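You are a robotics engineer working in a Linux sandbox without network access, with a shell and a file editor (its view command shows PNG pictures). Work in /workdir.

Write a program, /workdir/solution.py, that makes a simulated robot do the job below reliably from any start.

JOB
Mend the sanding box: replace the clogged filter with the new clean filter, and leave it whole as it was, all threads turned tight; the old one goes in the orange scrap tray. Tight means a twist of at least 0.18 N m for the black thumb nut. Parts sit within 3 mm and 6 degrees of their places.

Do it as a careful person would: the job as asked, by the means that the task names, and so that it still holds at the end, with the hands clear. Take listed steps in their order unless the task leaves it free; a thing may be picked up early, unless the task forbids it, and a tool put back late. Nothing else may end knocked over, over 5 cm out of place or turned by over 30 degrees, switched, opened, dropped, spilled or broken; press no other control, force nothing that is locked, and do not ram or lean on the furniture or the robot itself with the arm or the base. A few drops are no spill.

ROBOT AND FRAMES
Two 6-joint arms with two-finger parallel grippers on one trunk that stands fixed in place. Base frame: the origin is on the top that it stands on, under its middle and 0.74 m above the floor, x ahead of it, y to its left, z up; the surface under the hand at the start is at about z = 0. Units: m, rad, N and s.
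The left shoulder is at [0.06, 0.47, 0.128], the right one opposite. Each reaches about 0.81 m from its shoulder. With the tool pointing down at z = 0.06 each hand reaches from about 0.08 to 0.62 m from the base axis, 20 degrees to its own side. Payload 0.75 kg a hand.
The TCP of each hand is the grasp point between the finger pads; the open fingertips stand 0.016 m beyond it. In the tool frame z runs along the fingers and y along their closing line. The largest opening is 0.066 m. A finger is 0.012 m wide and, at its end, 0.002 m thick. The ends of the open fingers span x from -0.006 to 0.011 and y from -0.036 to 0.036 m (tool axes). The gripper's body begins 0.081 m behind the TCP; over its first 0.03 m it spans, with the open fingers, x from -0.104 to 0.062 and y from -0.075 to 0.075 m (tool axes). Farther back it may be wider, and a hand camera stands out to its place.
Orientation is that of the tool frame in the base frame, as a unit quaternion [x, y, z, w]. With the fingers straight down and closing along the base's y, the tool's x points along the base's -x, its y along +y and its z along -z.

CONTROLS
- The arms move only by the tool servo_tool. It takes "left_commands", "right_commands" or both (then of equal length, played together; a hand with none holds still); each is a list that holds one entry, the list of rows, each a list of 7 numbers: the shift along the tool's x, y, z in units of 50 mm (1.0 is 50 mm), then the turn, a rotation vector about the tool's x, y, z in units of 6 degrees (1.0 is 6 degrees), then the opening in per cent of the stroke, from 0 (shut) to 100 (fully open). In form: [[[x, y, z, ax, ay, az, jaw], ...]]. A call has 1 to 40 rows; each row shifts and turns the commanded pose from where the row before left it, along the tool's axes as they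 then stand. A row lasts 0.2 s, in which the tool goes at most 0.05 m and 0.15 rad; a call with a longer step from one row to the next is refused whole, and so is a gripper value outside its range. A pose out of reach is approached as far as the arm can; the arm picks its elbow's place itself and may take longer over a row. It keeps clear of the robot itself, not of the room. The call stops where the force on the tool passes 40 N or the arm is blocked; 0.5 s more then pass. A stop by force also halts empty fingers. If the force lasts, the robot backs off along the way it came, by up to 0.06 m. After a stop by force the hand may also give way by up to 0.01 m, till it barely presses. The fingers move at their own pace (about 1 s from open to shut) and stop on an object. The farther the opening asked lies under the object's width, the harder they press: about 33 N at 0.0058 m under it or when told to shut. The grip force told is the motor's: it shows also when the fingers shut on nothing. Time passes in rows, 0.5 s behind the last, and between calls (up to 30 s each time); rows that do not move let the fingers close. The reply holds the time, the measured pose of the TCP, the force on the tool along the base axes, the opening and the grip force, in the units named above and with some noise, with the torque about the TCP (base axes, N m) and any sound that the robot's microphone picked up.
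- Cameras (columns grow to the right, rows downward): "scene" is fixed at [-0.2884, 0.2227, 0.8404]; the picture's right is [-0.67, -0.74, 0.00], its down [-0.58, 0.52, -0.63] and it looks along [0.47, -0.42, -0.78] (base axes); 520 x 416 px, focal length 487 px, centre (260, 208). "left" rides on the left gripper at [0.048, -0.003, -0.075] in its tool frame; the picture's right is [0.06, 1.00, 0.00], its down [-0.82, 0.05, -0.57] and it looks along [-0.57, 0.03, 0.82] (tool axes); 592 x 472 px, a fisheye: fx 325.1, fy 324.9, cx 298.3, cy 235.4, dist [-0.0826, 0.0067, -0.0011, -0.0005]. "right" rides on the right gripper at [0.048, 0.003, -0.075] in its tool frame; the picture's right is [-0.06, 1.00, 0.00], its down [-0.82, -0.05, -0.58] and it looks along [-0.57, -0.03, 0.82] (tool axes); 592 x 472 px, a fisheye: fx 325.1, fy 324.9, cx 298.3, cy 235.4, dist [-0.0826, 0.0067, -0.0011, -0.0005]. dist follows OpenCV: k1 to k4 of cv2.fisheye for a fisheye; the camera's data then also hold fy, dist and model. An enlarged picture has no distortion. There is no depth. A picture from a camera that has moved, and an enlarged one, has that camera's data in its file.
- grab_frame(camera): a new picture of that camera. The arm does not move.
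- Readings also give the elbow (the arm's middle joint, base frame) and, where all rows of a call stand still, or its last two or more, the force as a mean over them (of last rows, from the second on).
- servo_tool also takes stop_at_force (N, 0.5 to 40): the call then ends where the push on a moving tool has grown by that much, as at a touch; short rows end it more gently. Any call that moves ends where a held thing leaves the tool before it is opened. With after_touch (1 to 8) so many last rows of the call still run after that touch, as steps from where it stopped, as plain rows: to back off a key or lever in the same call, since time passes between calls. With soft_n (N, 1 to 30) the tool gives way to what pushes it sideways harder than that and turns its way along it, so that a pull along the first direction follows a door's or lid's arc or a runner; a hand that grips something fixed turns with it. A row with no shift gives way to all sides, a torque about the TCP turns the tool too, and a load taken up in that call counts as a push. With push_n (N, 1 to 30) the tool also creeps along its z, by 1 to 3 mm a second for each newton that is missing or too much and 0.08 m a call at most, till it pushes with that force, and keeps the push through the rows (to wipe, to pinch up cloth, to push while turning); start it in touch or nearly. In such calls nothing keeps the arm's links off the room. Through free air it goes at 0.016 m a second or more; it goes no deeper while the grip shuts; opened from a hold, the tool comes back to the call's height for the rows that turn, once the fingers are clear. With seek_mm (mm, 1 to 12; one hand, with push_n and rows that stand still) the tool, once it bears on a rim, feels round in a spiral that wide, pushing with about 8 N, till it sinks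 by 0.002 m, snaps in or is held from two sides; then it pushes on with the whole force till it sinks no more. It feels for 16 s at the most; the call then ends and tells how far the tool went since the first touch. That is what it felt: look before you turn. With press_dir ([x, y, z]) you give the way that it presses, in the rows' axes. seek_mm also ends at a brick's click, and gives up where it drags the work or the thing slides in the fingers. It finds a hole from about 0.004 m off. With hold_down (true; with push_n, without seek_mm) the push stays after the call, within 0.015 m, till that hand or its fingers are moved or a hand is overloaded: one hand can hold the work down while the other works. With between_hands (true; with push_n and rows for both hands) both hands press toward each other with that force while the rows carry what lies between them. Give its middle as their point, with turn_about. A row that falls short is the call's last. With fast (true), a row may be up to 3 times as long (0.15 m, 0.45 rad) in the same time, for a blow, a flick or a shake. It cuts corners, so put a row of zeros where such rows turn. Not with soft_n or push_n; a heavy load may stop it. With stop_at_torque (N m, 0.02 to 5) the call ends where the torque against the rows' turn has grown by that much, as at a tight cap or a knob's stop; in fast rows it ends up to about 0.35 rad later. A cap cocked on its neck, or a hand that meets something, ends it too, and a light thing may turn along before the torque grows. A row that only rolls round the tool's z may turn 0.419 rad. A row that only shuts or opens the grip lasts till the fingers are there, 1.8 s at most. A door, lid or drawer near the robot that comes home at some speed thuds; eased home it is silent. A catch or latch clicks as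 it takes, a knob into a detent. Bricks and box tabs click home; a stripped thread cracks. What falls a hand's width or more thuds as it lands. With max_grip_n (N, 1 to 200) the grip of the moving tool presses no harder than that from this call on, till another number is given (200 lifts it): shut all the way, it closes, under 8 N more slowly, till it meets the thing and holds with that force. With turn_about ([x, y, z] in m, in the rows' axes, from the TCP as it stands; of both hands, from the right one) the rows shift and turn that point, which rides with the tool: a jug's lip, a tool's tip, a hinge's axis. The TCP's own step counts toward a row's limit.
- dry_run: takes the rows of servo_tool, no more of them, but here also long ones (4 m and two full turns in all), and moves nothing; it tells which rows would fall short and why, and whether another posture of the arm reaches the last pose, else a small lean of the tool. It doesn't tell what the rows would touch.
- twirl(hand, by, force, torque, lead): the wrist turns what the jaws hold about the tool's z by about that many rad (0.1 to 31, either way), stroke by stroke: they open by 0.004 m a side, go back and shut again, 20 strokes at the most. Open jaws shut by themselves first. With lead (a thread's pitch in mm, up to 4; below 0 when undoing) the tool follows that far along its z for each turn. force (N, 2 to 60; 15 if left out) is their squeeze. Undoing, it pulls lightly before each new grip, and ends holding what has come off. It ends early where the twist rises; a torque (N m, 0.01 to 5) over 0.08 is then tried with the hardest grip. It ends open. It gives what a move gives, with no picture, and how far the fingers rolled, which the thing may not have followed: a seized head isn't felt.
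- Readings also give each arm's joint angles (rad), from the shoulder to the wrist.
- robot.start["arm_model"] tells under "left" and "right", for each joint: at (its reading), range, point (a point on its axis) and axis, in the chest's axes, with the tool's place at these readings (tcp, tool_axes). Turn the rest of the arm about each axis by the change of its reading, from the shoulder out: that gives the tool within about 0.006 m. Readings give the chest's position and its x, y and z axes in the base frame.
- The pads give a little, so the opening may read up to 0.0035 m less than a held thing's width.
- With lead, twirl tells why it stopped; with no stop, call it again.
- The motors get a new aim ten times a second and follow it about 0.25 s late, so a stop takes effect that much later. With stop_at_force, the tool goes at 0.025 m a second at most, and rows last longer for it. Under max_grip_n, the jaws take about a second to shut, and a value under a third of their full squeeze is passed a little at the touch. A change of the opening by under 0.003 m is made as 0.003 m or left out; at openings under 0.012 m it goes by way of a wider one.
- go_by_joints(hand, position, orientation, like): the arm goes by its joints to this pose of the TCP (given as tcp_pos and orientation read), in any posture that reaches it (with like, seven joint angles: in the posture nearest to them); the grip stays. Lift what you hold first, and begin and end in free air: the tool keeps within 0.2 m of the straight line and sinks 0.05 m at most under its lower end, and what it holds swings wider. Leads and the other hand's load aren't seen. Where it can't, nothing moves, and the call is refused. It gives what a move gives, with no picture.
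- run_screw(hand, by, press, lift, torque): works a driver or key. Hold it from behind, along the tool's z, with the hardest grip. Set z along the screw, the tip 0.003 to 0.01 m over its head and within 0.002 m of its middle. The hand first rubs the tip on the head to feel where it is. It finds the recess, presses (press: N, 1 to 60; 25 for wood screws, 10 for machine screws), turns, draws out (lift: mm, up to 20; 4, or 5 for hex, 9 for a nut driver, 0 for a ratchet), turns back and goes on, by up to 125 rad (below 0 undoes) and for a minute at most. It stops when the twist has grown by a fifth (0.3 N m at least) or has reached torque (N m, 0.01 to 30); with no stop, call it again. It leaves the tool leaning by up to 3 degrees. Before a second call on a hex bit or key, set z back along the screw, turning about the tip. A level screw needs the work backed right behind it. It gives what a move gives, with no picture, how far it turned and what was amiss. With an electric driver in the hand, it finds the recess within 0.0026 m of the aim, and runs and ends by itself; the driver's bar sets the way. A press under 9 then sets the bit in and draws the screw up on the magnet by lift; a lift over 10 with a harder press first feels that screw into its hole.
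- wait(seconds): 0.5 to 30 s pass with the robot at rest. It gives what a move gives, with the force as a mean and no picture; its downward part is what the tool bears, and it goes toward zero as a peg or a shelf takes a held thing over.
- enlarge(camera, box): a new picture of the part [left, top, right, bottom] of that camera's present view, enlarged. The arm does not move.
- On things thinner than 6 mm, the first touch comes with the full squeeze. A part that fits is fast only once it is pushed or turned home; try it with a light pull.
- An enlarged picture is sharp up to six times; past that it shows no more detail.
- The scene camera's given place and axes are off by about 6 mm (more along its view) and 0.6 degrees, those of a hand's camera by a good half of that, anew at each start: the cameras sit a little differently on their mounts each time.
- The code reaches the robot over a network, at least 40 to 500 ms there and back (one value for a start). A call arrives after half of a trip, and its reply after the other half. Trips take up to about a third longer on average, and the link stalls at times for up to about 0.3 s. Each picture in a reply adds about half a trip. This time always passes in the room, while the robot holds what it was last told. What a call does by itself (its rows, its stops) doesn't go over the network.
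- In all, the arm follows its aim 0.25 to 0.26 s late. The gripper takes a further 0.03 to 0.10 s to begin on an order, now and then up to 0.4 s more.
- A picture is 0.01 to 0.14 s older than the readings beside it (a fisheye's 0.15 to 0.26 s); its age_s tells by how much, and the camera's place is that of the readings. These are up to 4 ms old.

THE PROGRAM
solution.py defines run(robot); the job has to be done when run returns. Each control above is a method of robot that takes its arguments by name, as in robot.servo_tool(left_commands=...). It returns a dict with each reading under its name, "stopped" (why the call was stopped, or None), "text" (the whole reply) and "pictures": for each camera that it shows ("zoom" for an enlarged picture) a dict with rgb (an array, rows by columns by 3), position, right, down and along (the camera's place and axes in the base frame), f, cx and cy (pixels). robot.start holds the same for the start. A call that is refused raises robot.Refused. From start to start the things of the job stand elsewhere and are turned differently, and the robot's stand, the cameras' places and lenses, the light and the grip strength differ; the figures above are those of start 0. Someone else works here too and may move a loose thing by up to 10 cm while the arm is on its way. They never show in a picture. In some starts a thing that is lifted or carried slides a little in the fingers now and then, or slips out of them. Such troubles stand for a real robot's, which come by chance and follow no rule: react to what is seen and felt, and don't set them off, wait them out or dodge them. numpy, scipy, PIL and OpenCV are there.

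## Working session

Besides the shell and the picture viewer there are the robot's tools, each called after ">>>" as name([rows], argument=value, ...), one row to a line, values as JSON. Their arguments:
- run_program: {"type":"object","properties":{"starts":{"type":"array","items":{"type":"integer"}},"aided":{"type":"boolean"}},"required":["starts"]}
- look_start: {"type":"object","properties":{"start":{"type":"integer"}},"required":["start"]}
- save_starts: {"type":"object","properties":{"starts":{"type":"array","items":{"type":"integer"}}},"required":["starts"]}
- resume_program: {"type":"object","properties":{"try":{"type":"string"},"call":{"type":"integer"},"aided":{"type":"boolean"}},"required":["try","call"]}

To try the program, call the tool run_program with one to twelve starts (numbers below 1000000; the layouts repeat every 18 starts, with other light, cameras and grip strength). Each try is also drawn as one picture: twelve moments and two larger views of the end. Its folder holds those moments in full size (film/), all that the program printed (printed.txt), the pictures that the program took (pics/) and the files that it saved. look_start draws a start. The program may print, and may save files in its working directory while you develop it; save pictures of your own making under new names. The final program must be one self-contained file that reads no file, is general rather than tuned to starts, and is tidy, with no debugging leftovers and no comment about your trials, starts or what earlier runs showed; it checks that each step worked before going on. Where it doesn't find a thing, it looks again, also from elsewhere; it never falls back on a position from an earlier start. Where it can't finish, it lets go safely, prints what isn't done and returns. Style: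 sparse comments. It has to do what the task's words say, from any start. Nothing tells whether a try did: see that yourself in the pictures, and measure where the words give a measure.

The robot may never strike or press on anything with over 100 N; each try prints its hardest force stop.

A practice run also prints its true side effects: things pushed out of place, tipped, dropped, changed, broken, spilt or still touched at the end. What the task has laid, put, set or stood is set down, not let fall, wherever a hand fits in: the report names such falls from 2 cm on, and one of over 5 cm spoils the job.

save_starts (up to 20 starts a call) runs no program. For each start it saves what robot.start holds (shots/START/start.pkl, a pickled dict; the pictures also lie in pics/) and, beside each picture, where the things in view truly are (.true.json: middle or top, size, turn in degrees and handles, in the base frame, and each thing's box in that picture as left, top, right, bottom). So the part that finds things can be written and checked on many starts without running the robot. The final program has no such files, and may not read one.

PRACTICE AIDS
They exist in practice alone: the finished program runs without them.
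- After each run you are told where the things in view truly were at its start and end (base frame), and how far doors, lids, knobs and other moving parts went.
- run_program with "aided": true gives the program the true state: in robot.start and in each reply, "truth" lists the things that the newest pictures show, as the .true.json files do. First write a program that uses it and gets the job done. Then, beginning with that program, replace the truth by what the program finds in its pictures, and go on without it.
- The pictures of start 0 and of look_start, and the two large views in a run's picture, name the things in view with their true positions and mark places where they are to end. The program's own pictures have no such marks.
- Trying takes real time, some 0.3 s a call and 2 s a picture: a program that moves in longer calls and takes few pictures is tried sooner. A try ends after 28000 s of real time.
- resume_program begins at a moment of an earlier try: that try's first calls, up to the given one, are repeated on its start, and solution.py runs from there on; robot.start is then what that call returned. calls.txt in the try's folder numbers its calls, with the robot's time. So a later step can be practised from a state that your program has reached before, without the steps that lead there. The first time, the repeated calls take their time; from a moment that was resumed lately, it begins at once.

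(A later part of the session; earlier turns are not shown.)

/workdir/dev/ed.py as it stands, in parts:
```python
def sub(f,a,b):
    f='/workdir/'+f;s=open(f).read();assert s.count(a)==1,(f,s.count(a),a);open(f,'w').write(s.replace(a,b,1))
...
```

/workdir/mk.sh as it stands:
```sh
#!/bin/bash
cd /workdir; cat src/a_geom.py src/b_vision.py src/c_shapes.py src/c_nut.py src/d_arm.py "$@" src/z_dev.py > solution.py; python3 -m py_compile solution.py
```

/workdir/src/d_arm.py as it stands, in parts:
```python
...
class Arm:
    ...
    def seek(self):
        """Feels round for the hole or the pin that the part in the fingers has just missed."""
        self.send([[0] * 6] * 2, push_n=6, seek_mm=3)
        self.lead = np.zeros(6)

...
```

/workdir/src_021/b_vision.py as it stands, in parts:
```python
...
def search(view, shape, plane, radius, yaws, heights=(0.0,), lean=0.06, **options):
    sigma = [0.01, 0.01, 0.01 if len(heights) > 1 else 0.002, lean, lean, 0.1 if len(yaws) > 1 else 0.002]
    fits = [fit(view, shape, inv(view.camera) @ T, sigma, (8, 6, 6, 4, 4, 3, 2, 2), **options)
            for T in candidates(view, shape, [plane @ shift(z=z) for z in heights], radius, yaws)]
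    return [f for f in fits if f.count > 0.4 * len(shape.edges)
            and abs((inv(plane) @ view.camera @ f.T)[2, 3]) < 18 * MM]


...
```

>>> run_program(starts=[45,49,50,51,52,53], aided=true)

```text
start 45: the program ran to its end; ended at 2094 s after 1117 calls; force stops 0; side effects: none; picture: runs/030_start45/film.png
truly, at the start (base frame, m): clean filter middle [0.114, -0.312, 0.03], turned -40.0 degrees; slatted grille middle [0.16, -0.045, 0.095], turned -90.0 degrees; black thumb nut middle [0.16, 0.033, 0.094], turned -90.0 degrees; black thumb nut middle [0.16, -0.123, 0.094], turned -90.0 degrees; clogged filter middle [0.16, -0.045, 0.062], turned -90.0 degrees; scrap tray top [0.185, 0.155, 0.014], turned -90.0 degrees; sanding box middle [0.175, -0.045, 0.056], turned -90.0 degrees; repair board middle [0.21, -0.045, 0.005], turned -90.0 degrees; sanding box leaflet middle [0.526, -0.003, 0.133], turned -99.0 degrees; orange scrap tray middle [0.185, 0.155, 0.023], turned -90.0 degrees
truly, at the end (base frame, m): clean filter middle [0.115, -0.311, 0.03], turned -40.0 degrees; slatted grille middle [0.16, -0.043, 0.094], turned -90.0 degrees; black thumb nut middle [0.16, 0.034, 0.094], turned -165.0 degrees; black thumb nut middle [0.159, -0.122, 0.094], turned -154.0 degrees; clogged filter middle [0.16, -0.044, 0.062], turned -90.0 degrees; scrap tray top [0.186, 0.156, 0.014], turned -90.0 degrees; orange scrap tray middle [0.186, 0.156, 0.023], turned -90.0 degrees; sanding box middle [0.175, -0.044, 0.056], turned -90.0 degrees; repair board middle [0.211, -0.044, 0.005], turned -90.0 degrees; folded blue t-shirt middle [0.31, 0.653, 0.031], turned -89.0 degrees; folded blue t-shirt middle [0.313, 0.657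, 0.01], turned -91.0 degrees
The left nut is tight: the wrist reads 0.35 N m.
The right nut is tight: the wrist reads 0.37 N m.
The sanding box is mended.

start 49: the program ran to its end; ended at 2004 s after 1200 calls; force stops 0; side effects: none; picture: runs/030_start49/film.png
truly, at the start (base frame, m): clean filter middle [0.077, -0.198, 0.029], turned -26.0 degrees; slatted grille middle [0.16, 0.005, 0.095], turned -90.0 degrees; black thumb nut middle [0.16, 0.083, 0.094], turned -90.0 degrees; black thumb nut middle [0.16, -0.073, 0.094], turned -90.0 degrees; clogged filter middle [0.16, 0.005, 0.062], turned -90.0 degrees; scrap tray top [0.185, 0.205, 0.014], turned -90.0 degrees; sanding box leaflet middle [0.502, -0.101, 0.133], turned -79.0 degrees; orange scrap tray middle [0.185, 0.205, 0.023], turned -90.0 degrees; sanding box middle [0.175, 0.005, 0.056], turned -90.0 degrees; repair board middle [0.21, 0.005, 0.005], turned -90.0 degrees
truly, at the end (base frame, m): clean filter middle [0.072, -0.198, 0.029], turned -25.0 degrees; slatted grille middle [0.159, 0.004, 0.094], turned -91.0 degrees; black thumb nut middle [0.16, 0.082, 0.094], turned -169.0 degrees; black thumb nut middle [0.158, -0.074, 0.094], turned -155.0 degrees; clogged filter middle [0.159, 0.004, 0.062], turned -91.0 degrees; scrap tray top [0.185, 0.205, 0.014], turned -90.0 degrees; orange scrap tray middle [0.185, 0.205, 0.023], turned -90.0 degrees; sanding box leaflet middle [0.502, -0.101, 0.133], turned -79.0 degrees; sanding box middle [0.174, 0.004, 0.056], turned -91.0 degrees; repair board middle [0.21, 0.005, 0.005], turned -90.0 degrees
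The left nut is tight: the wrist reads 0.34 N m.
The right nut is tight: the wrist reads 0.35 N m.
The sanding box is mended.

start 50: the program ran to its end; ended at 1438 s after 938 calls; force stops 0; side effects: none; picture: runs/030_start50/film.png
truly, at the start (base frame, m): clean filter middle [0.199, -0.305, 0.03], turned -78.0 degrees; slatted grille middle [0.16, -0.045, 0.095], turned -90.0 degrees; black thumb nut middle [0.16, 0.033, 0.094], turned -90.0 degrees; black thumb nut middle [0.16, -0.123, 0.094], turned -90.0 degrees; clogged filter middle [0.16, -0.045, 0.062], turned -90.0 degrees; scrap tray top [0.185, 0.155, 0.014], turned -90.0 degrees; sanding box middle [0.175, -0.045, 0.056], turned -90.0 degrees; orange scrap tray middle [0.185, 0.155, 0.023], turned -90.0 degrees; repair board middle [0.21, -0.045, 0.005], turned -90.0 degrees; sanding box leaflet middle [0.512, -0.023, 0.133], turned -83.0 degrees
truly, at the end (base frame, m): clean filter middle [0.199, -0.305, 0.03], turned -78.0 degrees; slatted grille middle [0.16, -0.046, 0.094], turned -90.0 degrees; black thumb nut middle [0.16, 0.032, 0.094], turned -166.0 degrees; black thumb nut middle [0.16, -0.124, 0.094], turned -154.0 degrees; clogged filter middle [0.16, -0.045, 0.062], turned -90.0 degrees; scrap tray top [0.185, 0.155, 0.014], turned -90.0 degrees; orange scrap tray middle [0.185, 0.155, 0.023], turned -90.0 degrees; sanding box middle [0.175, -0.046, 0.056], turned -90.0 degrees; repair board middle [0.21, -0.045, 0.005], turned -90.0 degrees; sanding box leaflet middle [0.512, -0.023, 0.133], turned -83.0 degrees
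Trying again: turned.
The left nut is tight: the wrist reads 0.33 N m.
The right nut is tight: the wrist reads 0.38 N m.
The sanding box is mended.

start 51: the program ran to its end; ended at 1716 s after 1087 calls; force stops 0; side effects: none; picture: runs/030_start51/film.png
truly, at the start (base frame, m): clean filter middle [0.196, -0.301, 0.03], turned -175.0 degrees; slatted grille middle [0.16, -0.045, 0.095], turned -90.0 degrees; black thumb nut middle [0.16, 0.033, 0.094], turned -90.0 degrees; black thumb nut middle [0.16, -0.123, 0.094], turned -90.0 degrees; clogged filter middle [0.16, -0.045, 0.062], turned -90.0 degrees; scrap tray top [0.185, 0.155, 0.014], turned -90.0 degrees; sanding box middle [0.175, -0.045, 0.056], turned -90.0 degrees; repair board middle [0.21, -0.045, 0.005], turned -90.0 degrees; orange scrap tray middle [0.185, 0.155, 0.023], turned -90.0 degrees; sanding box leaflet middle [0.525, -0.145, 0.133], turned -98.0 degrees
truly, at the end (base frame, m): clean filter middle [0.197, -0.301, 0.03], turned -175.0 degrees; slatted grille middle [0.161, -0.041, 0.094], turned -89.0 degrees; black thumb nut middle [0.159, 0.037, 0.094], turned -164.0 degrees; black thumb nut middle [0.163, -0.119, 0.094], turned -168.0 degrees; clogged filter middle [0.161, -0.042, 0.062], turned -89.0 degrees; scrap tray top [0.186, 0.155, 0.014], turned -90.0 degrees; orange scrap tray middle [0.186, 0.155, 0.023], turned -90.0 degrees; sanding box middle [0.176, -0.041, 0.056], turned -89.0 degrees; repair board middle [0.211, -0.045, 0.005], turned -90.0 degrees; sanding box leaflet middle [0.525, -0.145, 0.133], turned -98.0 degrees
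The left nut is tight: the wrist reads 0.34 N m.
The right nut is tight: the wrist reads 0.37 N m.
The sanding box is mended.

start 52: the program ran to its end; ended at 2007 s after 1082 calls; force stops 0; side effects: none; picture: runs/030_start52/film.png
truly, at the start (base frame, m): clean filter middle [0.167, -0.268, 0.03], turned -44.0 degrees; slatted grille middle [0.16, -0.045, 0.095], turned -90.0 degrees; black thumb nut middle [0.16, 0.033, 0.094], turned -90.0 degrees; black thumb nut middle [0.16, -0.123, 0.094], turned -90.0 degrees; clogged filter middle [0.16, -0.045, 0.062], turned -90.0 degrees; scrap tray top [0.185, 0.155, 0.014], turned -90.0 degrees; sanding box leaflet middle [0.474, -0.085, 0.133], turned -92.0 degrees; orange scrap tray middle [0.185, 0.155, 0.023], turned -90.0 degrees; sanding box middle [0.175, -0.045, 0.056], turned -90.0 degrees; repair board middle [0.21, -0.045, 0.005], turned -90.0 degrees
truly, at the end (base frame, m): clean filter middle [0.168, -0.268, 0.03], turned -44.0 degrees; slatted grille middle [0.161, -0.044, 0.094], turned -89.0 degrees; black thumb nut middle [0.16, 0.034, 0.094], turned -165.0 degrees; black thumb nut middle [0.162, -0.122, 0.094], turned -167.0 degrees; clogged filter middle [0.161, -0.044, 0.062], turned -89.0 degrees; scrap tray top [0.186, 0.155, 0.014], turned -90.0 degrees; orange scrap tray middle [0.186, 0.155, 0.023], turned -90.0 degrees; sanding box middle [0.176, -0.043, 0.056], turned -89.0 degrees; repair board middle [0.211, -0.045, 0.005], turned -90.0 degrees; sanding box leaflet middle [0.474, -0.085, 0.133], turned -92.0 degrees; folded blue t-shirt middle [0.31, 0.653, 0.031], turned -89.0 degrees; folded blue t-shirt middle [0.313, 0.657, 0.01], turned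 -91.0 degrees
The left nut is tight: the wrist reads 0.34 N m.
The right nut is tight: the wrist reads 0.33 N m.
The sanding box is mended.

start 53: the program ran to its end; ended at 1820 s after 1219 calls; force stops 0; side effects: none; picture: runs/030_start53/film.png
truly, at the start (base frame, m): clean filter middle [0.106, -0.297, 0.03], turned 138.0 degrees; slatted grille middle [0.16, -0.045, 0.095], turned -90.0 degrees; black thumb nut middle [0.16, 0.033, 0.094], turned -90.0 degrees; black thumb nut middle [0.16, -0.123, 0.094], turned -90.0 degrees; clogged filter middle [0.16, -0.045, 0.062], turned -90.0 degrees; scrap tray top [0.185, 0.155, 0.014], turned -90.0 degrees; folded blue t-shirt middle [0.31, 0.653, 0.031], turned -89.0 degrees; folded blue t-shirt middle [0.313, 0.657, 0.01], turned -91.0 degrees; repair board middle [0.21, -0.045, 0.005], turned -90.0 degrees; sanding box middle [0.175, -0.045, 0.056], turned -90.0 degrees; sanding box leaflet middle [0.513, 0.043, 0.133], turned -81.0 degrees; orange scrap tray middle [0.185, 0.155, 0.023], turned -90.0 degrees
truly, at the end (base frame, m): clean filter middle [0.107, -0.297, 0.03], turned 138.0 degrees; slatted grille middle [0.16, -0.046, 0.094], turned -90.0 degrees; black thumb nut middle [0.16, 0.032, 0.094], turned -167.0 degrees; black thumb nut middle [0.161, -0.124, 0.094], turned -168.0 degrees; clogged filter middle [0.16, -0.046, 0.062], turned -90.0 degrees; scrap tray top [0.186, 0.155, 0.014], turned -90.0 degrees; orange scrap tray middle [0.186, 0.155, 0.023], turned -90.0 degrees; sanding box middle [0.175, -0.046, 0.056], turned -90.0 degrees; repair board middle [0.211, -0.045, 0.005], turned -90.0 degrees; folded blue t-shirt middle [0.31, 0.653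, 0.031], turned -89.0 degrees; folded blue t-shirt middle [0.313, 0.657, 0.01], turned -91.0 degrees; sanding box leaflet middle [0.513, 0.043, 0.133], turned -81.0 degrees
The left nut is tight: the wrist reads 0.35 N m.
The right nut is tight: the wrist reads 0.35 N m.
The sanding box is mended.
```

```bash
cd /workdir && cat > dev/t61.py <<'E'
import glob,re,numpy as np,collections,sys
S=collections.defaultdict(list)
for d in sorted(glob.glob('/workdir/runs/%s_start*/notes.txt'%sys.argv[1])):
    for l in open(d):
        m=re.search(r'TRIAL (\w+) (\S+) (\S+) (\d) \[(.*?)\] \[(.*?)\] (\S+) (.*)',l)
        if m:
            b=np.array(m[5].split(),float);o=np.array(m[6].split(),float)
            S[m[2],m[3]].append((int(m[4]),np.hypot(*o[:2]),float(m[7]),m[1]=='left',np.hypot(*b)))
            if m[4]=='0' or np.hypot(*o[:2])>4: print(d.split('/')[3],m[1],m[2],m[3],m[4],b,o,m[7],m[8][:110])
for k,v in sorted(S.items()):
    v=np.array(v);ok=v[:,0]==1
    print(k,len(v),'ok %.2f'%ok.mean(),'left %.2f right %.2f'%(ok[v[:,3]==1].mean(),ok[v[:,3]==0].mean()),'ok off max %.1f'%v[ok,1].max(),'fail off',v[~ok,1].round(1),'t %.1f'%v[:,2].mean())
E
python3 dev/t61.py 030; grep -B4 -h "MISHAP" runs/030_start50/notes.txt | cut -c1-260
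```

```text
030_start45 left 2 4 0 [1.75 2.02] [1.86 1.5  7.85] 17.5 None ['the left tool went since the first touch: [0.0001, -0.0005, 0.0]'] [([0.175, -0.044, 0.056], -90.0, 0)]
030_start45 left 1.2 6 0 [0.31 2.17] [0.41 1.71 8.18] 17.5 None ['the left tool went since the first touch: [0.0, -0.0004, 0.0]'] [([0.175, -0.043, 0.056], -89.0, 0)]
030_start45 right 2 10 0 [1.24 2.65] [1.57 2.67 7.45] 17.0 None ['the right tool went since the first touch: [0.0004, -0.0004, 0.0]'] [([0.175, -0.042, 0.056], -90.0, 0)
030_start45 right 2 10 0 [-2.23  1.5 ] [-1.12  2.49  7.96] 17.7 None ['the right tool went since the first touch: [0.0005, -0.0004, -0.0001]'] [([0.175, -0.044, 0.056], -90.0
030_start45 right 1.2 6 0 [1.99 1.15] [2.42 2.62 7.53] 17.9 None ['the right tool went since the first touch: [0.0, 0.0005, -0.0001]'] [([0.175, -0.045, 0.056], -90.0, 0)
030_start49 left 2 4 0 [-0.79  1.68] [0.33 2.27 8.69] 16.9 None ['the left tool went since the first touch: [0.001, 0.0003, 0.0]'] [([0.175, 0.005, 0.056], -90.0, 0)]
030_start49 left 1.2 6 0 [ 1.09 -1.95] [ 1.36 -2.49  8.  ] 17.0 None ['the left tool went since the first touch: [0.0, -0.0004, 0.0]'] [([0.175, 0.005, 0.056], -90.0, 0)]
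030_start49 left 2 10 0 [ 1.86 -1.3 ] [ 3.17 -2.79  8.33] 17.6 None ['the left tool went since the first touch: [0.0003, 0.0003, -0.0002]'] [([0.175, 0.005, 0.056], -90.0, 0
030_start49 left 3 4 1 [ 1.71 -0.19] [ 9.12 -2.41  2.71] 17.6 None ['the left tool went since the first touch: [0.0071, -0.0021, -0.005]'] [([0.175, 0.005, 0.056], -90.0, 0
030_start49 left 3 10 1 [ 2.47 -1.24] [ 8.31 -6.35  3.01] 11.1 stopped in row 2 (left hand): it sank and bears again, or is held from two sides; the commanded pose is now th
030_start49 right 1.2 6 0 [-1.24 -1.77] [-1.11 -1.57  7.09] 17.3 None ['the right tool went since the first touch: [0.0, 0.0, -0.0001]'] [([0.175, 0.005, 0.056], -90.0, 0)]
030_start49 right 3 4 1 [-1.21 -1.82] [-10.31   0.53   1.68] 9.6 stopped in row 2 (right hand): it sank and bears again, or is held from two sides; the commanded pose is now t
030_start50 right 1.2 6 0 [1.94 0.67] [ 1.74 -0.18  7.06] 17.1 None ['the right tool went since the first touch: [-0.0003, -0.0008, 0.0]'] [([0.175, -0.046, 0.056], -90.0, 0
030_start50 right 3 4 1 [-1.21  3.37] [-9.09  5.48  2.53] 10.5 stopped in row 2 (right hand): it sank and bears again, or is held from two sides; the commanded pose is now t
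030_start51 left 2 4 0 [-1.09  2.  ] [4.55 3.2  7.78] 17.3 None ['the left tool went since the first touch: [0.0057, 0.0011, -0.0001]'] [([0.175, -0.044, 0.056], -90.0, 
030_start51 left 1.2 6 0 [ 1.76 -2.14] [ 2.34 -4.12  7.9 ] 17.2 None ['the left tool went since the first touch: [0.0007, -0.0017, 0.0]'] [([0.175, -0.041, 0.056], -89.0, 0)]
030_start51 right 2 4 0 [ 0.11 -1.62] [ 1.64 -1.55  6.8 ] 16.8 None ['the right tool went since the first touch: [0.0016, 0.0, -0.0001]'] [([0.175, -0.041, 0.056], -89.0, 0)
030_start51 right 3 4 1 [-0.71 -1.71] [-9.93 -4.01  2.23] 16.9 None ['the right tool went since the first touch: [-0.0092, -0.0024, -0.005]'] [([0.176, -0.041, 0.056], -89.0
030_start51 right 1.2 6 0 [-1.36 -2.19] [-1.26 -0.73  7.41] 17.2 None ['the right tool went since the first touch: [0.0, 0.0013, -0.0001]'] [([0.176, -0.041, 0.056], -89.0, 0)
030_start51 right 2 4 0 [ 0.84 -1.8 ] [ 1.05 -3.4   7.7 ] 16.9 None ['the right tool went since the first touch: [-0.0001, -0.0015, 0.0]'] [([0.176, -0.04, 0.056], -89.0, 0)
030_start51 right 3 4 1 [ 1.07 -1.77] [ 6.67 -6.82  1.81] 13.6 stopped in row 2 (right hand): it sank and bears again, or is held from two sides; the commanded pose is now t
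030_start51 right 1.2 6 0 [ 0.67 -1.51] [ 0.45 -3.26  8.26] 17.3 None ['the right tool went since the first touch: [-0.0004, -0.0015, -0.0001]'] [([0.176, -0.041, 0.056], -89.
030_start52 left 3 4 0 [-0.64 -2.33] [-2.69 -0.86  7.94] 17.2 None ['the left tool went since the first touch: [-0.0021, 0.0014, 0.0]'] [([0.175, -0.045, 0.056], -90.0, 0)]
030_start52 left 1.2 6 0 [1.48 1.11] [0.48 0.74 4.2 ] 17.4 None ['the left tool went since the first touch: [-0.0009, -0.0004, -0.0037]'] [([0.175, -0.045, 0.056], -90.0
030_start52 left 3 4 0 [ 0.18 -2.52] [-7.54  0.35  8.2 ] 8.3 None ['the left tool went since the first touch: [-0.0077, 0.003, 0.0]'] [([0.175, -0.045, 0.056], -90.0, 0)]
030_start52 right 3 4 1 [-1.97  0.32] [-9.14  3.19  2.94] 9.9 stopped in row 2 (right hand): it sank and bears again, or is held from two sides; the commanded pose is now t
030_start52 right 2 10 0 [2.7  1.38] [2.38 2.49 7.56] 17.1 None ['the right tool went since the first touch: [-0.0004, 0.0014, 0.0001]'] [([0.176, -0.045, 0.056], -89.0,
030_start52 right 3 10 0 [-2.47  1.21] [ 2.59 -5.01  7.55] 9.4 None ['the right tool went since the first touch: [0.005, -0.0065, -0.0001]'] [([0.176, -0.045, 0.056], -89.0,
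030_start53 left 1.2 6 0 [-1.64 -1.27] [-1.53 -3.37  7.9 ] 17.5 None ['the left tool went since the first touch: [-0.0001, -0.0002, 0.0]'] [([0.175, -0.045, 0.056], -90.0, 0)
030_start53 left 3 4 0 [-0.56 -2.02] [-0.52 -0.71  7.99] 17.4 None ['the left tool went since the first touch: [-0.0002, 0.0018, -0.0017]'] [([0.175, -0.045, 0.056], -90.0,
030_start53 left 1.2 6 0 [-2.72 -2.64] [-2.64 -3.53  6.64] 16.9 None ['the left tool went since the first touch: [-0.0001, -0.0007, 0.0]'] [([0.175, -0.045, 0.056], -90.0, 0)
030_start53 left 2 10 0 [-1.7  -0.64] [-1.39  0.17  8.24] 17.2 None ['the left tool went since the first touch: [0.0003, 0.0008, -0.0001]'] [([0.175, -0.045, 0.056], -90.0, 
030_start53 right 2 10 0 [ 1.54 -0.82] [ 1.72 -0.95  7.18] 17.0 None ['the right tool went since the first touch: [0.0002, -0.0001, -0.0001]'] [([0.175, -0.046, 0.056], -90.0
030_start53 right 2 10 0 [-0.66  1.33] [-0.16  1.13  7.71] 17.2 None ['the right tool went since the first touch: [0.0005, -0.0004, 0.0]'] [([0.175, -0.046, 0.056], -90.0, 0)
030_start53 right 1.2 6 0 [ 1.65 -1.44] [ 2.12 -2.12  6.98] 17.2 None ['the right tool went since the first touch: [0.0005, -0.0006, 0.0]'] [([0.175, -0.046, 0.056], -90.0, 0)
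030_start53 right 2 4 0 [-0.99  2.09] [-0.09  1.82  8.1 ] 17.2 None ['the right tool went since the first touch: [0.0008, -0.0003, 0.0]'] [([0.175, -0.046, 0.056], -90.0, 0)
030_start53 right 1.2 6 0 [ 2.06 -0.39] [2.17 0.15 5.81] 16.8 None ['the right tool went since the first touch: [0.0003, 0.0008, 0.0]'] [([0.175, -0.047, 0.056], -90.0, 0)]
030_start53 right 2 10 0 [2.23 0.99] [2.24 0.31 8.23] 17.2 None ['the right tool went since the first touch: [-0.0001, -0.0008, 0.0]'] [([0.175, -0.046, 0.056], -90.0, 0
030_start53 right 1.2 6 0 [0.38 3.27] [-0.21  4.23  9.  ] 17.4 None ['the right tool went since the first touch: [-0.0003, 0.0007, -0.0001]'] [([0.175, -0.046, 0.056], -90.0
('1.2', '6') 32 ok 0.56 left 0.57 right 0.56 ok off max 1.3 fail off [1.8 3.6 2.8 1.9 1.7 4.7 1.5 3.3 0.9 3.7 4.4 3.  2.2 4.2] t 14.9
('2', '10') 38 ok 0.79 left 0.88 right 0.73 ok off max 2.4 fail off [3.1 2.7 4.2 3.4 1.4 2.  1.1 2.3] t 12.1
('2', '4') 35 ok 0.83 left 0.79 right 0.86 ok off max 1.8 fail off [2.4 2.3 5.6 2.3 3.6 1.8] t 10.8
('3', '10') 33 ok 0.97 left 1.00 right 0.94 ok off max 10.5 fail off [5.6] t 9.5
('3', '4') 33 ok 0.91 left 0.77 right 1.00 ok off max 10.7 fail off [2.8 7.5 0.9] t 9.2
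306 454 l lowered left nut [ 0.36 -0.89  7.78 -0.3   0.04 -0.2 ] aim 4.5 [-0.1 -4.5  5.8] [([0.161, 0.032, 0.108], -138.0, 1), ([0.3, -0.134, 0.018], -142.0, 0)]
308 463 left stopped stopped in row 2 (left hand): it sank and bears again, or is held from two sides; the commanded pose is now the measured one
308 463 TRIAL left 2 10 1 [ 1.24 -1.68] [ 0.35 -2.37  0.8 ] 7.7 stopped in row 2 (left hand): it sank and bears again, or is held from two sides; the commanded pose is now the measured one ['the left tool went since the first touch: [-0.0008, -0.0008, -0.0072]
311 466 l feels left nut 0.33 74 [2.27 0.17 0.9  0.07 0.96 0.  ]
311 466 MISHAP turned
```

```bash
cd /workdir && python3 - <<'E'
import sys; sys.path.insert(0,'dev')
from ed import sub
sub('src/d_arm.py','push_n=6, seek_mm=3','push_n=4, seek_mm=2')
E
./mk.sh src/e_job.py && python3 dev/mock.py | tail -1; rm -rf src_022; cp -r src src_022
```

```text
The sanding box is mended.
```

>>> run_program(starts=[724,731,1001,1002,1003,1004,1005,1006,1007,1008,1009,1010])

```text
start 724: the program ran to its end; ended at 1170 s after 707 calls; force stops 0; side effects: none; picture: runs/031_start724/film.png
truly, at the start (base frame, m): clean filter middle [0.124, -0.289, 0.03], turned -55.0 degrees; slatted grille middle [0.16, -0.045, 0.095], turned -90.0 degrees; black thumb nut middle [0.16, 0.033, 0.094], turned -90.0 degrees; black thumb nut middle [0.16, -0.123, 0.094], turned -90.0 degrees; clogged filter middle [0.16, -0.045, 0.062], turned -90.0 degrees; scrap tray top [0.185, 0.155, 0.014], turned -90.0 degrees; sanding box middle [0.175, -0.045, 0.056], turned -90.0 degrees; repair board middle [0.21, -0.045, 0.005], turned -90.0 degrees; orange scrap tray middle [0.185, 0.155, 0.023],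 turned -90.0 degrees; sanding box leaflet middle [0.498, -0.077, 0.133], turned -88.0 degrees
truly, at the end (base frame, m): clean filter middle [0.161, -0.045, 0.062], turned -90.0 degrees; slatted grille middle [0.161, -0.046, 0.094], turned -90.0 degrees; black thumb nut middle [0.161, 0.033, 0.094], turned -161.0 degrees; black thumb nut middle [0.16, -0.123, 0.094], turned -159.0 degrees; clogged filter middle [0.187, 0.156, 0.034], turned 0.0 degrees; scrap tray top [0.185, 0.155, 0.014], turned -90.0 degrees; orange scrap tray middle [0.185, 0.155, 0.023], turned -90.0 degrees; sanding box middle [0.176, -0.045, 0.056], turned -90.0 degrees; repair board middle [0.21, -0.045, 0.005], turned -90.0 degrees; folded blue t-shirt middle [0.31, 0.653, 0.031], turned -89.0 degrees; sanding box leaflet middle [0.498, -0.077, 0.133], turned -88.0 degrees; folded blue t-shirt middle [0.313, 0.657, 0.01], turned -91.0 degrees
The left nut is tight: the wrist reads 0.31 N m.
The right nut is tight: the wrist reads 0.35 N m.
The sanding box is mended.

start 731: the program ran to its end; ended at 1302 s after 824 calls; force stops 0; side effects: none; picture: runs/031_start731/film.png
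truly, at the start (base frame, m): clean filter middle [0.126, -0.231, 0.03], turned 24.0 degrees; slatted grille middle [0.16, -0.045, 0.095], turned -90.0 degrees; black thumb nut middle [0.16, 0.033, 0.094], turned -90.0 degrees; black thumb nut middle [0.16, -0.123, 0.094], turned -90.0 degrees; clogged filter middle [0.16, -0.045, 0.062], turned -90.0 degrees; scrap tray top [0.185, 0.155, 0.014], turned -90.0 degrees; sanding box middle [0.175, -0.045, 0.056], turned -90.0 degrees; sanding box leaflet middle [0.496, -0.017, 0.133], turned -92.0 degrees; repair board middle [0.21, -0.045, 0.005], turned -90.0 degrees; orange scrap tray middle [0.185, 0.155, 0.023], turned -90.0 degrees
truly, at the end (base frame, m): clean filter middle [0.161, -0.046, 0.062], turned 90.0 degrees; slatted grille middle [0.161, -0.047, 0.094], turned -90.0 degrees; black thumb nut middle [0.161, 0.032, 0.094], turned -156.0 degrees; black thumb nut middle [0.161, -0.124, 0.094], turned -165.0 degrees; clogged filter middle [0.187, 0.155, 0.034], turned 1.0 degrees; scrap tray top [0.185, 0.154, 0.014], turned -90.0 degrees; orange scrap tray middle [0.185, 0.154, 0.023], turned -90.0 degrees; sanding box middle [0.176, -0.046, 0.056], turned -90.0 degrees; repair board middle [0.21, -0.046, 0.005], turned -90.0 degrees; folded blue t-shirt middle [0.31, 0.653, 0.031], turned -89.0 degrees; folded blue t-shirt middle [0.313, 0.657, 0.01], turned -91.0 degrees; sanding box leaflet middle [0.496, -0.017, 0.133], turned -92.0 degrees
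The left nut is tight: the wrist reads 0.39 N m.
Trying again: the fingers missed the right nut.
Trying again: the right nut is not to be seen on its stud.
The right nut is tight: the wrist reads 0.34 N m.
The sanding box is mended.

start 1001: the program ran to its end; ended at 1094 s after 723 calls; force stops 0; side effects: none; picture: runs/031_start1001/film.png
truly, at the start (base frame, m): clean filter middle [0.126, -0.231, 0.03], turned 24.0 degrees; slatted grille middle [0.16, -0.045, 0.095], turned -90.0 degrees; black thumb nut middle [0.16, 0.033, 0.094], turned -90.0 degrees; black thumb nut middle [0.16, -0.123, 0.094], turned -90.0 degrees; clogged filter middle [0.16, -0.045, 0.062], turned -90.0 degrees; scrap tray top [0.185, 0.155, 0.014], turned -90.0 degrees; sanding box leaflet middle [0.496, -0.017, 0.133], turned -92.0 degrees; sanding box middle [0.175, -0.045, 0.056], turned -90.0 degrees; orange scrap tray middle [0.185, 0.155, 0.023], turned -90.0 degrees; repair board middle [0.21, -0.045, 0.005], turned -90.0 degrees
truly, at the end (base frame, m): clean filter middle [0.161, -0.046, 0.062], turned 90.0 degrees; slatted grille middle [0.161, -0.046, 0.094], turned -90.0 degrees; black thumb nut middle [0.16, 0.033, 0.094], turned -166.0 degrees; black thumb nut middle [0.161, -0.123, 0.094], turned -161.0 degrees; clogged filter middle [0.185, 0.155, 0.034], turned 0.0 degrees; scrap tray top [0.185, 0.155, 0.014], turned -90.0 degrees; orange scrap tray middle [0.185, 0.155, 0.023], turned -90.0 degrees; sanding box middle [0.175, -0.045, 0.056], turned -90.0 degrees; repair board middle [0.21, -0.045, 0.005], turned -90.0 degrees; folded blue t-shirt middle [0.31, 0.653, 0.031], turned -89.0 degrees; folded blue t-shirt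 middle [0.313, 0.657, 0.01], turned -91.0 degrees; sanding box leaflet middle [0.496, -0.017, 0.133], turned -92.0 degrees
The left nut is tight: the wrist reads 0.36 N m.
The right nut is tight: the wrist reads 0.35 N m.
The sanding box is mended.

start 1002: the program ran to its end; ended at 1066 s after 742 calls; force stops 0; side effects: none; picture: runs/031_start1002/film.png
truly, at the start (base frame, m): clean filter middle [0.081, -0.206, 0.03], turned 166.0 degrees; slatted grille middle [0.16, -0.045, 0.095], turned -90.0 degrees; black thumb nut middle [0.16, 0.033, 0.094], turned -90.0 degrees; black thumb nut middle [0.16, -0.123, 0.094], turned -90.0 degrees; clogged filter middle [0.16, -0.045, 0.062], turned -90.0 degrees; scrap tray top [0.185, 0.155, 0.014], turned -90.0 degrees; sanding box middle [0.175, -0.045, 0.056], turned -90.0 degrees; repair board middle [0.21, -0.045, 0.005], turned -90.0 degrees; sanding box leaflet middle [0.499, -0.078, 0.133], turned -97.0 degrees; orange scrap tray middle [0.185, 0.155, 0.023], turned -90.0 degrees
truly, at the end (base frame, m): clean filter middle [0.161, -0.044, 0.062], turned 90.0 degrees; slatted grille middle [0.161, -0.044, 0.094], turned -90.0 degrees; black thumb nut middle [0.161, 0.034, 0.094], turned -158.0 degrees; black thumb nut middle [0.161, -0.122, 0.094], turned -165.0 degrees; clogged filter middle [0.184, 0.149, 0.034], turned -1.0 degrees; scrap tray top [0.186, 0.156, 0.014], turned -90.0 degrees; orange scrap tray middle [0.186, 0.156, 0.023], turned -90.0 degrees; sanding box middle [0.176, -0.044, 0.056], turned -90.0 degrees; repair board middle [0.211, -0.044, 0.005], turned -90.0 degrees; folded blue t-shirt middle [0.31, 0.653, 0.031], turned -89.0 degrees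; sanding box leaflet middle [0.499, -0.078, 0.133], turned -97.0 degrees; folded blue t-shirt middle [0.313, 0.657, 0.01], turned -91.0 degrees
The left nut is tight: the wrist reads 0.41 N m.
The right nut is tight: the wrist reads 0.29 N m.
The sanding box is mended.

start 1003: the program ran to its end; ended at 1158 s after 748 calls; force stops 0; side effects: none; picture: runs/031_start1003/film.png
truly, at the start (base frame, m): clean filter middle [0.077, -0.198, 0.029], turned -26.0 degrees; slatted grille middle [0.16, 0.005, 0.095], turned -90.0 degrees; black thumb nut middle [0.16, 0.083, 0.094], turned -90.0 degrees; black thumb nut middle [0.16, -0.073, 0.094], turned -90.0 degrees; clogged filter middle [0.16, 0.005, 0.062], turned -90.0 degrees; scrap tray top [0.185, 0.205, 0.014], turned -90.0 degrees; sanding box leaflet middle [0.502, -0.101, 0.133], turned -79.0 degrees; orange scrap tray middle [0.185, 0.205, 0.023], turned -90.0 degrees; sanding box middle [0.175, 0.005, 0.056], turned -90.0 degrees; repair board middle [0.21, 0.005, 0.005], turned -90.0 degrees
truly, at the end (base frame, m): clean filter middle [0.161, 0.006, 0.062], turned -90.0 degrees; slatted grille middle [0.161, 0.006, 0.094], turned -90.0 degrees; black thumb nut middle [0.161, 0.084, 0.094], turned -167.0 degrees; black thumb nut middle [0.16, -0.072, 0.094], turned -165.0 degrees; clogged filter middle [0.184, 0.207, 0.034], turned 0.0 degrees; scrap tray top [0.185, 0.206, 0.014], turned -90.0 degrees; orange scrap tray middle [0.185, 0.206, 0.023], turned -90.0 degrees; sanding box leaflet middle [0.502, -0.101, 0.133], turned -79.0 degrees; sanding box middle [0.176, 0.006, 0.056], turned -90.0 degrees; repair board middle [0.21, 0.006, 0.005], turned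 -90.0 degrees; folded blue t-shirt middle [0.31, 0.703, 0.031], turned -89.0 degrees; folded blue t-shirt middle [0.313, 0.707, 0.01], turned -91.0 degrees
The left nut is tight: the wrist reads 0.35 N m.
The right nut is tight: the wrist reads 0.38 N m.
The sanding box is mended.

start 1004: the program ran to its end; ended at 1082 s after 733 calls; force stops 0; side effects: none; picture: runs/031_start1004/film.png
truly, at the start (base frame, m): clean filter middle [0.199, -0.305, 0.03], turned -78.0 degrees; slatted grille middle [0.16, -0.045, 0.095], turned -90.0 degrees; black thumb nut middle [0.16, 0.033, 0.094], turned -90.0 degrees; black thumb nut middle [0.16, -0.123, 0.094], turned -90.0 degrees; clogged filter middle [0.16, -0.045, 0.062], turned -90.0 degrees; scrap tray top [0.185, 0.155, 0.014], turned -90.0 degrees; sanding box middle [0.175, -0.045, 0.056], turned -90.0 degrees; repair board middle [0.21, -0.045, 0.005], turned -90.0 degrees; sanding box leaflet middle [0.512, -0.023, 0.133], turned -83.0 degrees; orange scrap tray middle [0.185, 0.155, 0.023], turned -90.0 degrees
truly, at the end (base frame, m): clean filter middle [0.16, -0.043, 0.062], turned -90.0 degrees; slatted grille middle [0.161, -0.043, 0.094], turned -90.0 degrees; black thumb nut middle [0.161, 0.034, 0.094], turned -163.0 degrees; black thumb nut middle [0.16, -0.122, 0.094], turned -165.0 degrees; clogged filter middle [0.185, 0.154, 0.034], turned 0.0 degrees; scrap tray top [0.186, 0.156, 0.014], turned -90.0 degrees; orange scrap tray middle [0.186, 0.156, 0.023], turned -90.0 degrees; sanding box middle [0.176, -0.044, 0.056], turned -90.0 degrees; repair board middle [0.21, -0.044, 0.005], turned -90.0 degrees; sanding box leaflet middle [0.512, -0.023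, 0.133], turned -83.0 degrees
The left nut is tight: the wrist reads 0.32 N m.
The right nut is tight: the wrist reads 0.38 N m.
The sanding box is mended.

start 1005: the program ran to its end; ended at 1139 s after 721 calls; force stops 0; side effects: none; picture: runs/031_start1005/film.png
truly, at the start (base frame, m): clean filter middle [0.196, -0.301, 0.03], turned -175.0 degrees; slatted grille middle [0.16, -0.045, 0.095], turned -90.0 degrees; black thumb nut middle [0.16, 0.033, 0.094], turned -90.0 degrees; black thumb nut middle [0.16, -0.123, 0.094], turned -90.0 degrees; clogged filter middle [0.16, -0.045, 0.062], turned -90.0 degrees; scrap tray top [0.185, 0.155, 0.014], turned -90.0 degrees; sanding box middle [0.175, -0.045, 0.056], turned -90.0 degrees; repair board middle [0.21, -0.045, 0.005], turned -90.0 degrees; orange scrap tray middle [0.185, 0.155, 0.023], turned -90.0 degrees; sanding box leaflet middle [0.524, -0.146, 0.133], turned -98.0 degrees
truly, at the end (base frame, m): clean filter middle [0.161, -0.041, 0.062], turned -90.0 degrees; slatted grille middle [0.161, -0.041, 0.094], turned -90.0 degrees; black thumb nut middle [0.16, 0.036, 0.094], turned -159.0 degrees; black thumb nut middle [0.16, -0.12, 0.094], turned -158.0 degrees; clogged filter middle [0.186, 0.157, 0.034], turned 0.0 degrees; scrap tray top [0.185, 0.157, 0.014], turned -90.0 degrees; orange scrap tray middle [0.185, 0.157, 0.023], turned -90.0 degrees; sanding box middle [0.175, -0.042, 0.056], turned -90.0 degrees; repair board middle [0.21, -0.043, 0.005], turned -90.0 degrees; sanding box leaflet middle [0.524, -0.146, 0.133], turned -98.0 degrees
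The left nut is tight: the wrist reads 0.38 N m.
The right nut is tight: the wrist reads 0.35 N m.
The sanding box is mended.

start 1006: the program ran to its end; ended at 1092 s after 735 calls; force stops 0; side effects: none; picture: runs/031_start1006/film.png
truly, at the start (base frame, m): clean filter middle [0.167, -0.268, 0.03], turned -44.0 degrees; slatted grille middle [0.16, -0.045, 0.095], turned -90.0 degrees; black thumb nut middle [0.16, 0.033, 0.094], turned -90.0 degrees; black thumb nut middle [0.16, -0.123, 0.094], turned -90.0 degrees; clogged filter middle [0.16, -0.045, 0.062], turned -90.0 degrees; scrap tray top [0.185, 0.155, 0.014], turned -90.0 degrees; sanding box leaflet middle [0.474, -0.086, 0.133], turned -92.0 degrees; folded blue t-shirt middle [0.31, 0.653, 0.031], turned -89.0 degrees; folded blue t-shirt middle [0.313, 0.657, 0.01], turned -91.0 degrees; repair board middle [0.21, -0.045, 0.005], turned -90.0 degrees; sanding box middle [0.175, -0.045, 0.056], turned -90.0 degrees; orange scrap tray middle [0.185, 0.155, 0.023], turned -90.0 degrees
truly, at the end (base frame, m): clean filter middle [0.161, -0.046, 0.062], turned -90.0 degrees; slatted grille middle [0.161, -0.047, 0.094], turned -90.0 degrees; black thumb nut middle [0.161, 0.032, 0.094], turned -156.0 degrees; black thumb nut middle [0.16, -0.124, 0.094], turned -167.0 degrees; clogged filter middle [0.185, 0.153, 0.034], turned 1.0 degrees; scrap tray top [0.185, 0.154, 0.014], turned -90.0 degrees; orange scrap tray middle [0.185, 0.154, 0.023], turned -90.0 degrees; sanding box middle [0.175, -0.046, 0.056], turned -90.0 degrees; repair board middle [0.21, -0.045, 0.005], turned -90.0 degrees; sanding box leaflet middle [0.474, -0.086, 0.133], turned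 -92.0 degrees; folded blue t-shirt middle [0.31, 0.653, 0.031], turned -89.0 degrees; folded blue t-shirt middle [0.313, 0.657, 0.01], turned -91.0 degrees
The left nut is tight: the wrist reads 0.37 N m.
The right nut is tight: the wrist reads 0.34 N m.
The sanding box is mended.

start 1007: the program ran to its end; ended at 1424 s after 828 calls; force stops 0; side effects: none; picture: runs/031_start1007/film.png
truly, at the start (base frame, m): clean filter middle [0.106, -0.297, 0.03], turned 138.0 degrees; slatted grille middle [0.16, -0.045, 0.095], turned -90.0 degrees; black thumb nut middle [0.16, 0.033, 0.094], turned -90.0 degrees; black thumb nut middle [0.16, -0.123, 0.094], turned -90.0 degrees; clogged filter middle [0.16, -0.045, 0.062], turned -90.0 degrees; scrap tray top [0.185, 0.155, 0.014], turned -90.0 degrees; sanding box middle [0.175, -0.045, 0.056], turned -90.0 degrees; repair board middle [0.21, -0.045, 0.005], turned -90.0 degrees; sanding box leaflet middle [0.513, 0.043, 0.133], turned -81.0 degrees; orange scrap tray middle [0.185, 0.155, 0.023], turned -90.0 degrees
truly, at the end (base frame, m): clean filter middle [0.161, -0.045, 0.062], turned 90.0 degrees; slatted grille middle [0.161, -0.045, 0.094], turned -90.0 degrees; black thumb nut middle [0.161, 0.033, 0.094], turned -171.0 degrees; black thumb nut middle [0.161, -0.123, 0.094], turned -61.0 degrees; clogged filter middle [0.186, 0.154, 0.034], turned 0.0 degrees; scrap tray top [0.186, 0.155, 0.014], turned -90.0 degrees; orange scrap tray middle [0.186, 0.155, 0.023], turned -90.0 degrees; sanding box middle [0.176, -0.045, 0.056], turned -90.0 degrees; repair board middle [0.21, -0.045, 0.005], turned -90.0 degrees; sanding box leaflet middle [0.513, 0.043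, 0.133], turned -81.0 degrees
Trying again: the clogged filter slipped out of the fingers.
The left nut is tight: the wrist reads 0.37 N m.
Trying again: the fingers missed the right nut.
The right nut is tight: the wrist reads 0.38 N m.
The sanding box is mended.

start 1008: the program ran to its end; ended at 1141 s after 753 calls; force stops 0; side effects: none; picture: runs/031_start1008/film.png
truly, at the start (base frame, m): clean filter middle [0.106, -0.282, 0.03], turned -99.0 degrees; slatted grille middle [0.16, -0.045, 0.095], turned -90.0 degrees; black thumb nut middle [0.16, 0.033, 0.094], turned -90.0 degrees; black thumb nut middle [0.16, -0.123, 0.094], turned -90.0 degrees; clogged filter middle [0.16, -0.045, 0.062], turned -90.0 degrees; scrap tray top [0.185, 0.155, 0.014], turned -90.0 degrees; sanding box middle [0.175, -0.045, 0.056], turned -90.0 degrees; repair board middle [0.21, -0.045, 0.005], turned -90.0 degrees; orange scrap tray middle [0.185, 0.155, 0.023], turned -90.0 degrees; sanding box leaflet middle [0.532, -0.03, 0.133], turned -78.0 degrees
truly, at the end (base frame, m): clean filter middle [0.16, -0.046, 0.062], turned -90.0 degrees; slatted grille middle [0.161, -0.047, 0.094], turned -90.0 degrees; black thumb nut middle [0.161, 0.032, 0.094], turned -155.0 degrees; black thumb nut middle [0.16, -0.124, 0.094], turned 180.0 degrees; clogged filter middle [0.187, 0.153, 0.034], turned 1.0 degrees; scrap tray top [0.185, 0.154, 0.014], turned -90.0 degrees; orange scrap tray middle [0.185, 0.154, 0.023], turned -90.0 degrees; sanding box middle [0.176, -0.046, 0.056], turned -90.0 degrees; repair board middle [0.21, -0.046, 0.005], turned -90.0 degrees; sanding box leaflet middle [0.532, -0.03, 0.133], turned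 -78.0 degrees
Trying again: lost sight of the grille.
The left nut is tight: the wrist reads 0.37 N m.
The right nut is tight: the wrist reads 0.39 N m.
The sanding box is mended.

start 1009: the program ran to its end; ended at 1303 s after 748 calls; force stops 0; side effects: none; picture: runs/031_start1009/film.png
truly, at the start (base frame, m): clean filter middle [0.163, -0.249, 0.03], turned 36.0 degrees; slatted grille middle [0.16, 0.005, 0.095], turned -90.0 degrees; black thumb nut middle [0.16, 0.083, 0.094], turned -90.0 degrees; black thumb nut middle [0.16, -0.073, 0.094], turned -90.0 degrees; clogged filter middle [0.16, 0.005, 0.062], turned -90.0 degrees; scrap tray top [0.185, 0.205, 0.014], turned -90.0 degrees; sanding box leaflet middle [0.482, 0.065, 0.133], turned -92.0 degrees; sanding box middle [0.175, 0.005, 0.056], turned -90.0 degrees; repair board middle [0.21, 0.005, 0.005], turned -90.0 degrees; orange scrap tray middle [0.185, 0.205, 0.023], turned -90.0 degrees
truly, at the end (base frame, m): clean filter middle [0.161, 0.005, 0.062], turned 90.0 degrees; slatted grille middle [0.162, 0.004, 0.094], turned -90.0 degrees; black thumb nut middle [0.162, 0.083, 0.094], turned 85.0 degrees; black thumb nut middle [0.162, -0.073, 0.094], turned 180.0 degrees; clogged filter middle [0.185, 0.204, 0.034], turned 0.0 degrees; scrap tray top [0.186, 0.205, 0.014], turned -90.0 degrees; orange scrap tray middle [0.186, 0.205, 0.023], turned -90.0 degrees; sanding box middle [0.177, 0.005, 0.056], turned -90.0 degrees; sanding box leaflet middle [0.482, 0.065, 0.133], turned -92.0 degrees; repair board middle [0.211, 0.005, 0.005], turned -90.0 degrees; folded blue t-shirt middle [0.31, 0.703, 0.031], turned -89.0 degrees
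Trying again: lost sight of the left nut.
The left nut is tight: the wrist reads 0.40 N m.
The right nut is tight: the wrist reads 0.39 N m.
The sanding box is mended.

start 1010: the program ran to its end; ended at 1000 s after 732 calls; force stops 0; side effects: none; picture: runs/031_start1010/film.png
truly, at the start (base frame, m): clean filter middle [0.095, -0.295, 0.03], turned -145.0 degrees; slatted grille middle [0.16, -0.045, 0.095], turned -90.0 degrees; black thumb nut middle [0.16, 0.033, 0.094], turned -90.0 degrees; black thumb nut middle [0.16, -0.123, 0.094], turned -90.0 degrees; clogged filter middle [0.16, -0.045, 0.062], turned -90.0 degrees; scrap tray top [0.185, 0.155, 0.014], turned -90.0 degrees; sanding box leaflet middle [0.52, -0.134, 0.133], turned -102.0 degrees; folded blue t-shirt middle [0.31, 0.653, 0.031], turned -89.0 degrees; folded blue t-shirt middle [0.313, 0.657, 0.01], turned -91.0 degrees; repair board middle [0.21, -0.045, 0.005], turned -90.0 degrees; sanding box middle [0.175, -0.045, 0.056], turned -90.0 degrees; orange scrap tray middle [0.185, 0.155, 0.023], turned -90.0 degrees
truly, at the end (base frame, m): clean filter middle [0.16, -0.044, 0.062], turned -90.0 degrees; slatted grille middle [0.16, -0.043, 0.094], turned -90.0 degrees; black thumb nut middle [0.16, 0.034, 0.094], turned -170.0 degrees; black thumb nut middle [0.16, -0.122, 0.094], turned -161.0 degrees; clogged filter middle [0.183, 0.157, 0.034], turned -1.0 degrees; scrap tray top [0.185, 0.156, 0.014], turned -90.0 degrees; orange scrap tray middle [0.185, 0.156, 0.023], turned -90.0 degrees; sanding box middle [0.175, -0.044, 0.056], turned -90.0 degrees; sanding box leaflet middle [0.52, -0.134, 0.133], turned -102.0 degrees; repair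 board middle [0.21, -0.044, 0.005], turned -90.0 degrees; folded blue t-shirt middle [0.31, 0.653, 0.031], turned -89.0 degrees; folded blue t-shirt middle [0.313, 0.657, 0.01], turned -91.0 degrees
The left nut is tight: the wrist reads 0.35 N m.
The right nut is tight: the wrist reads 0.31 N m.
The sanding box is mended.
```

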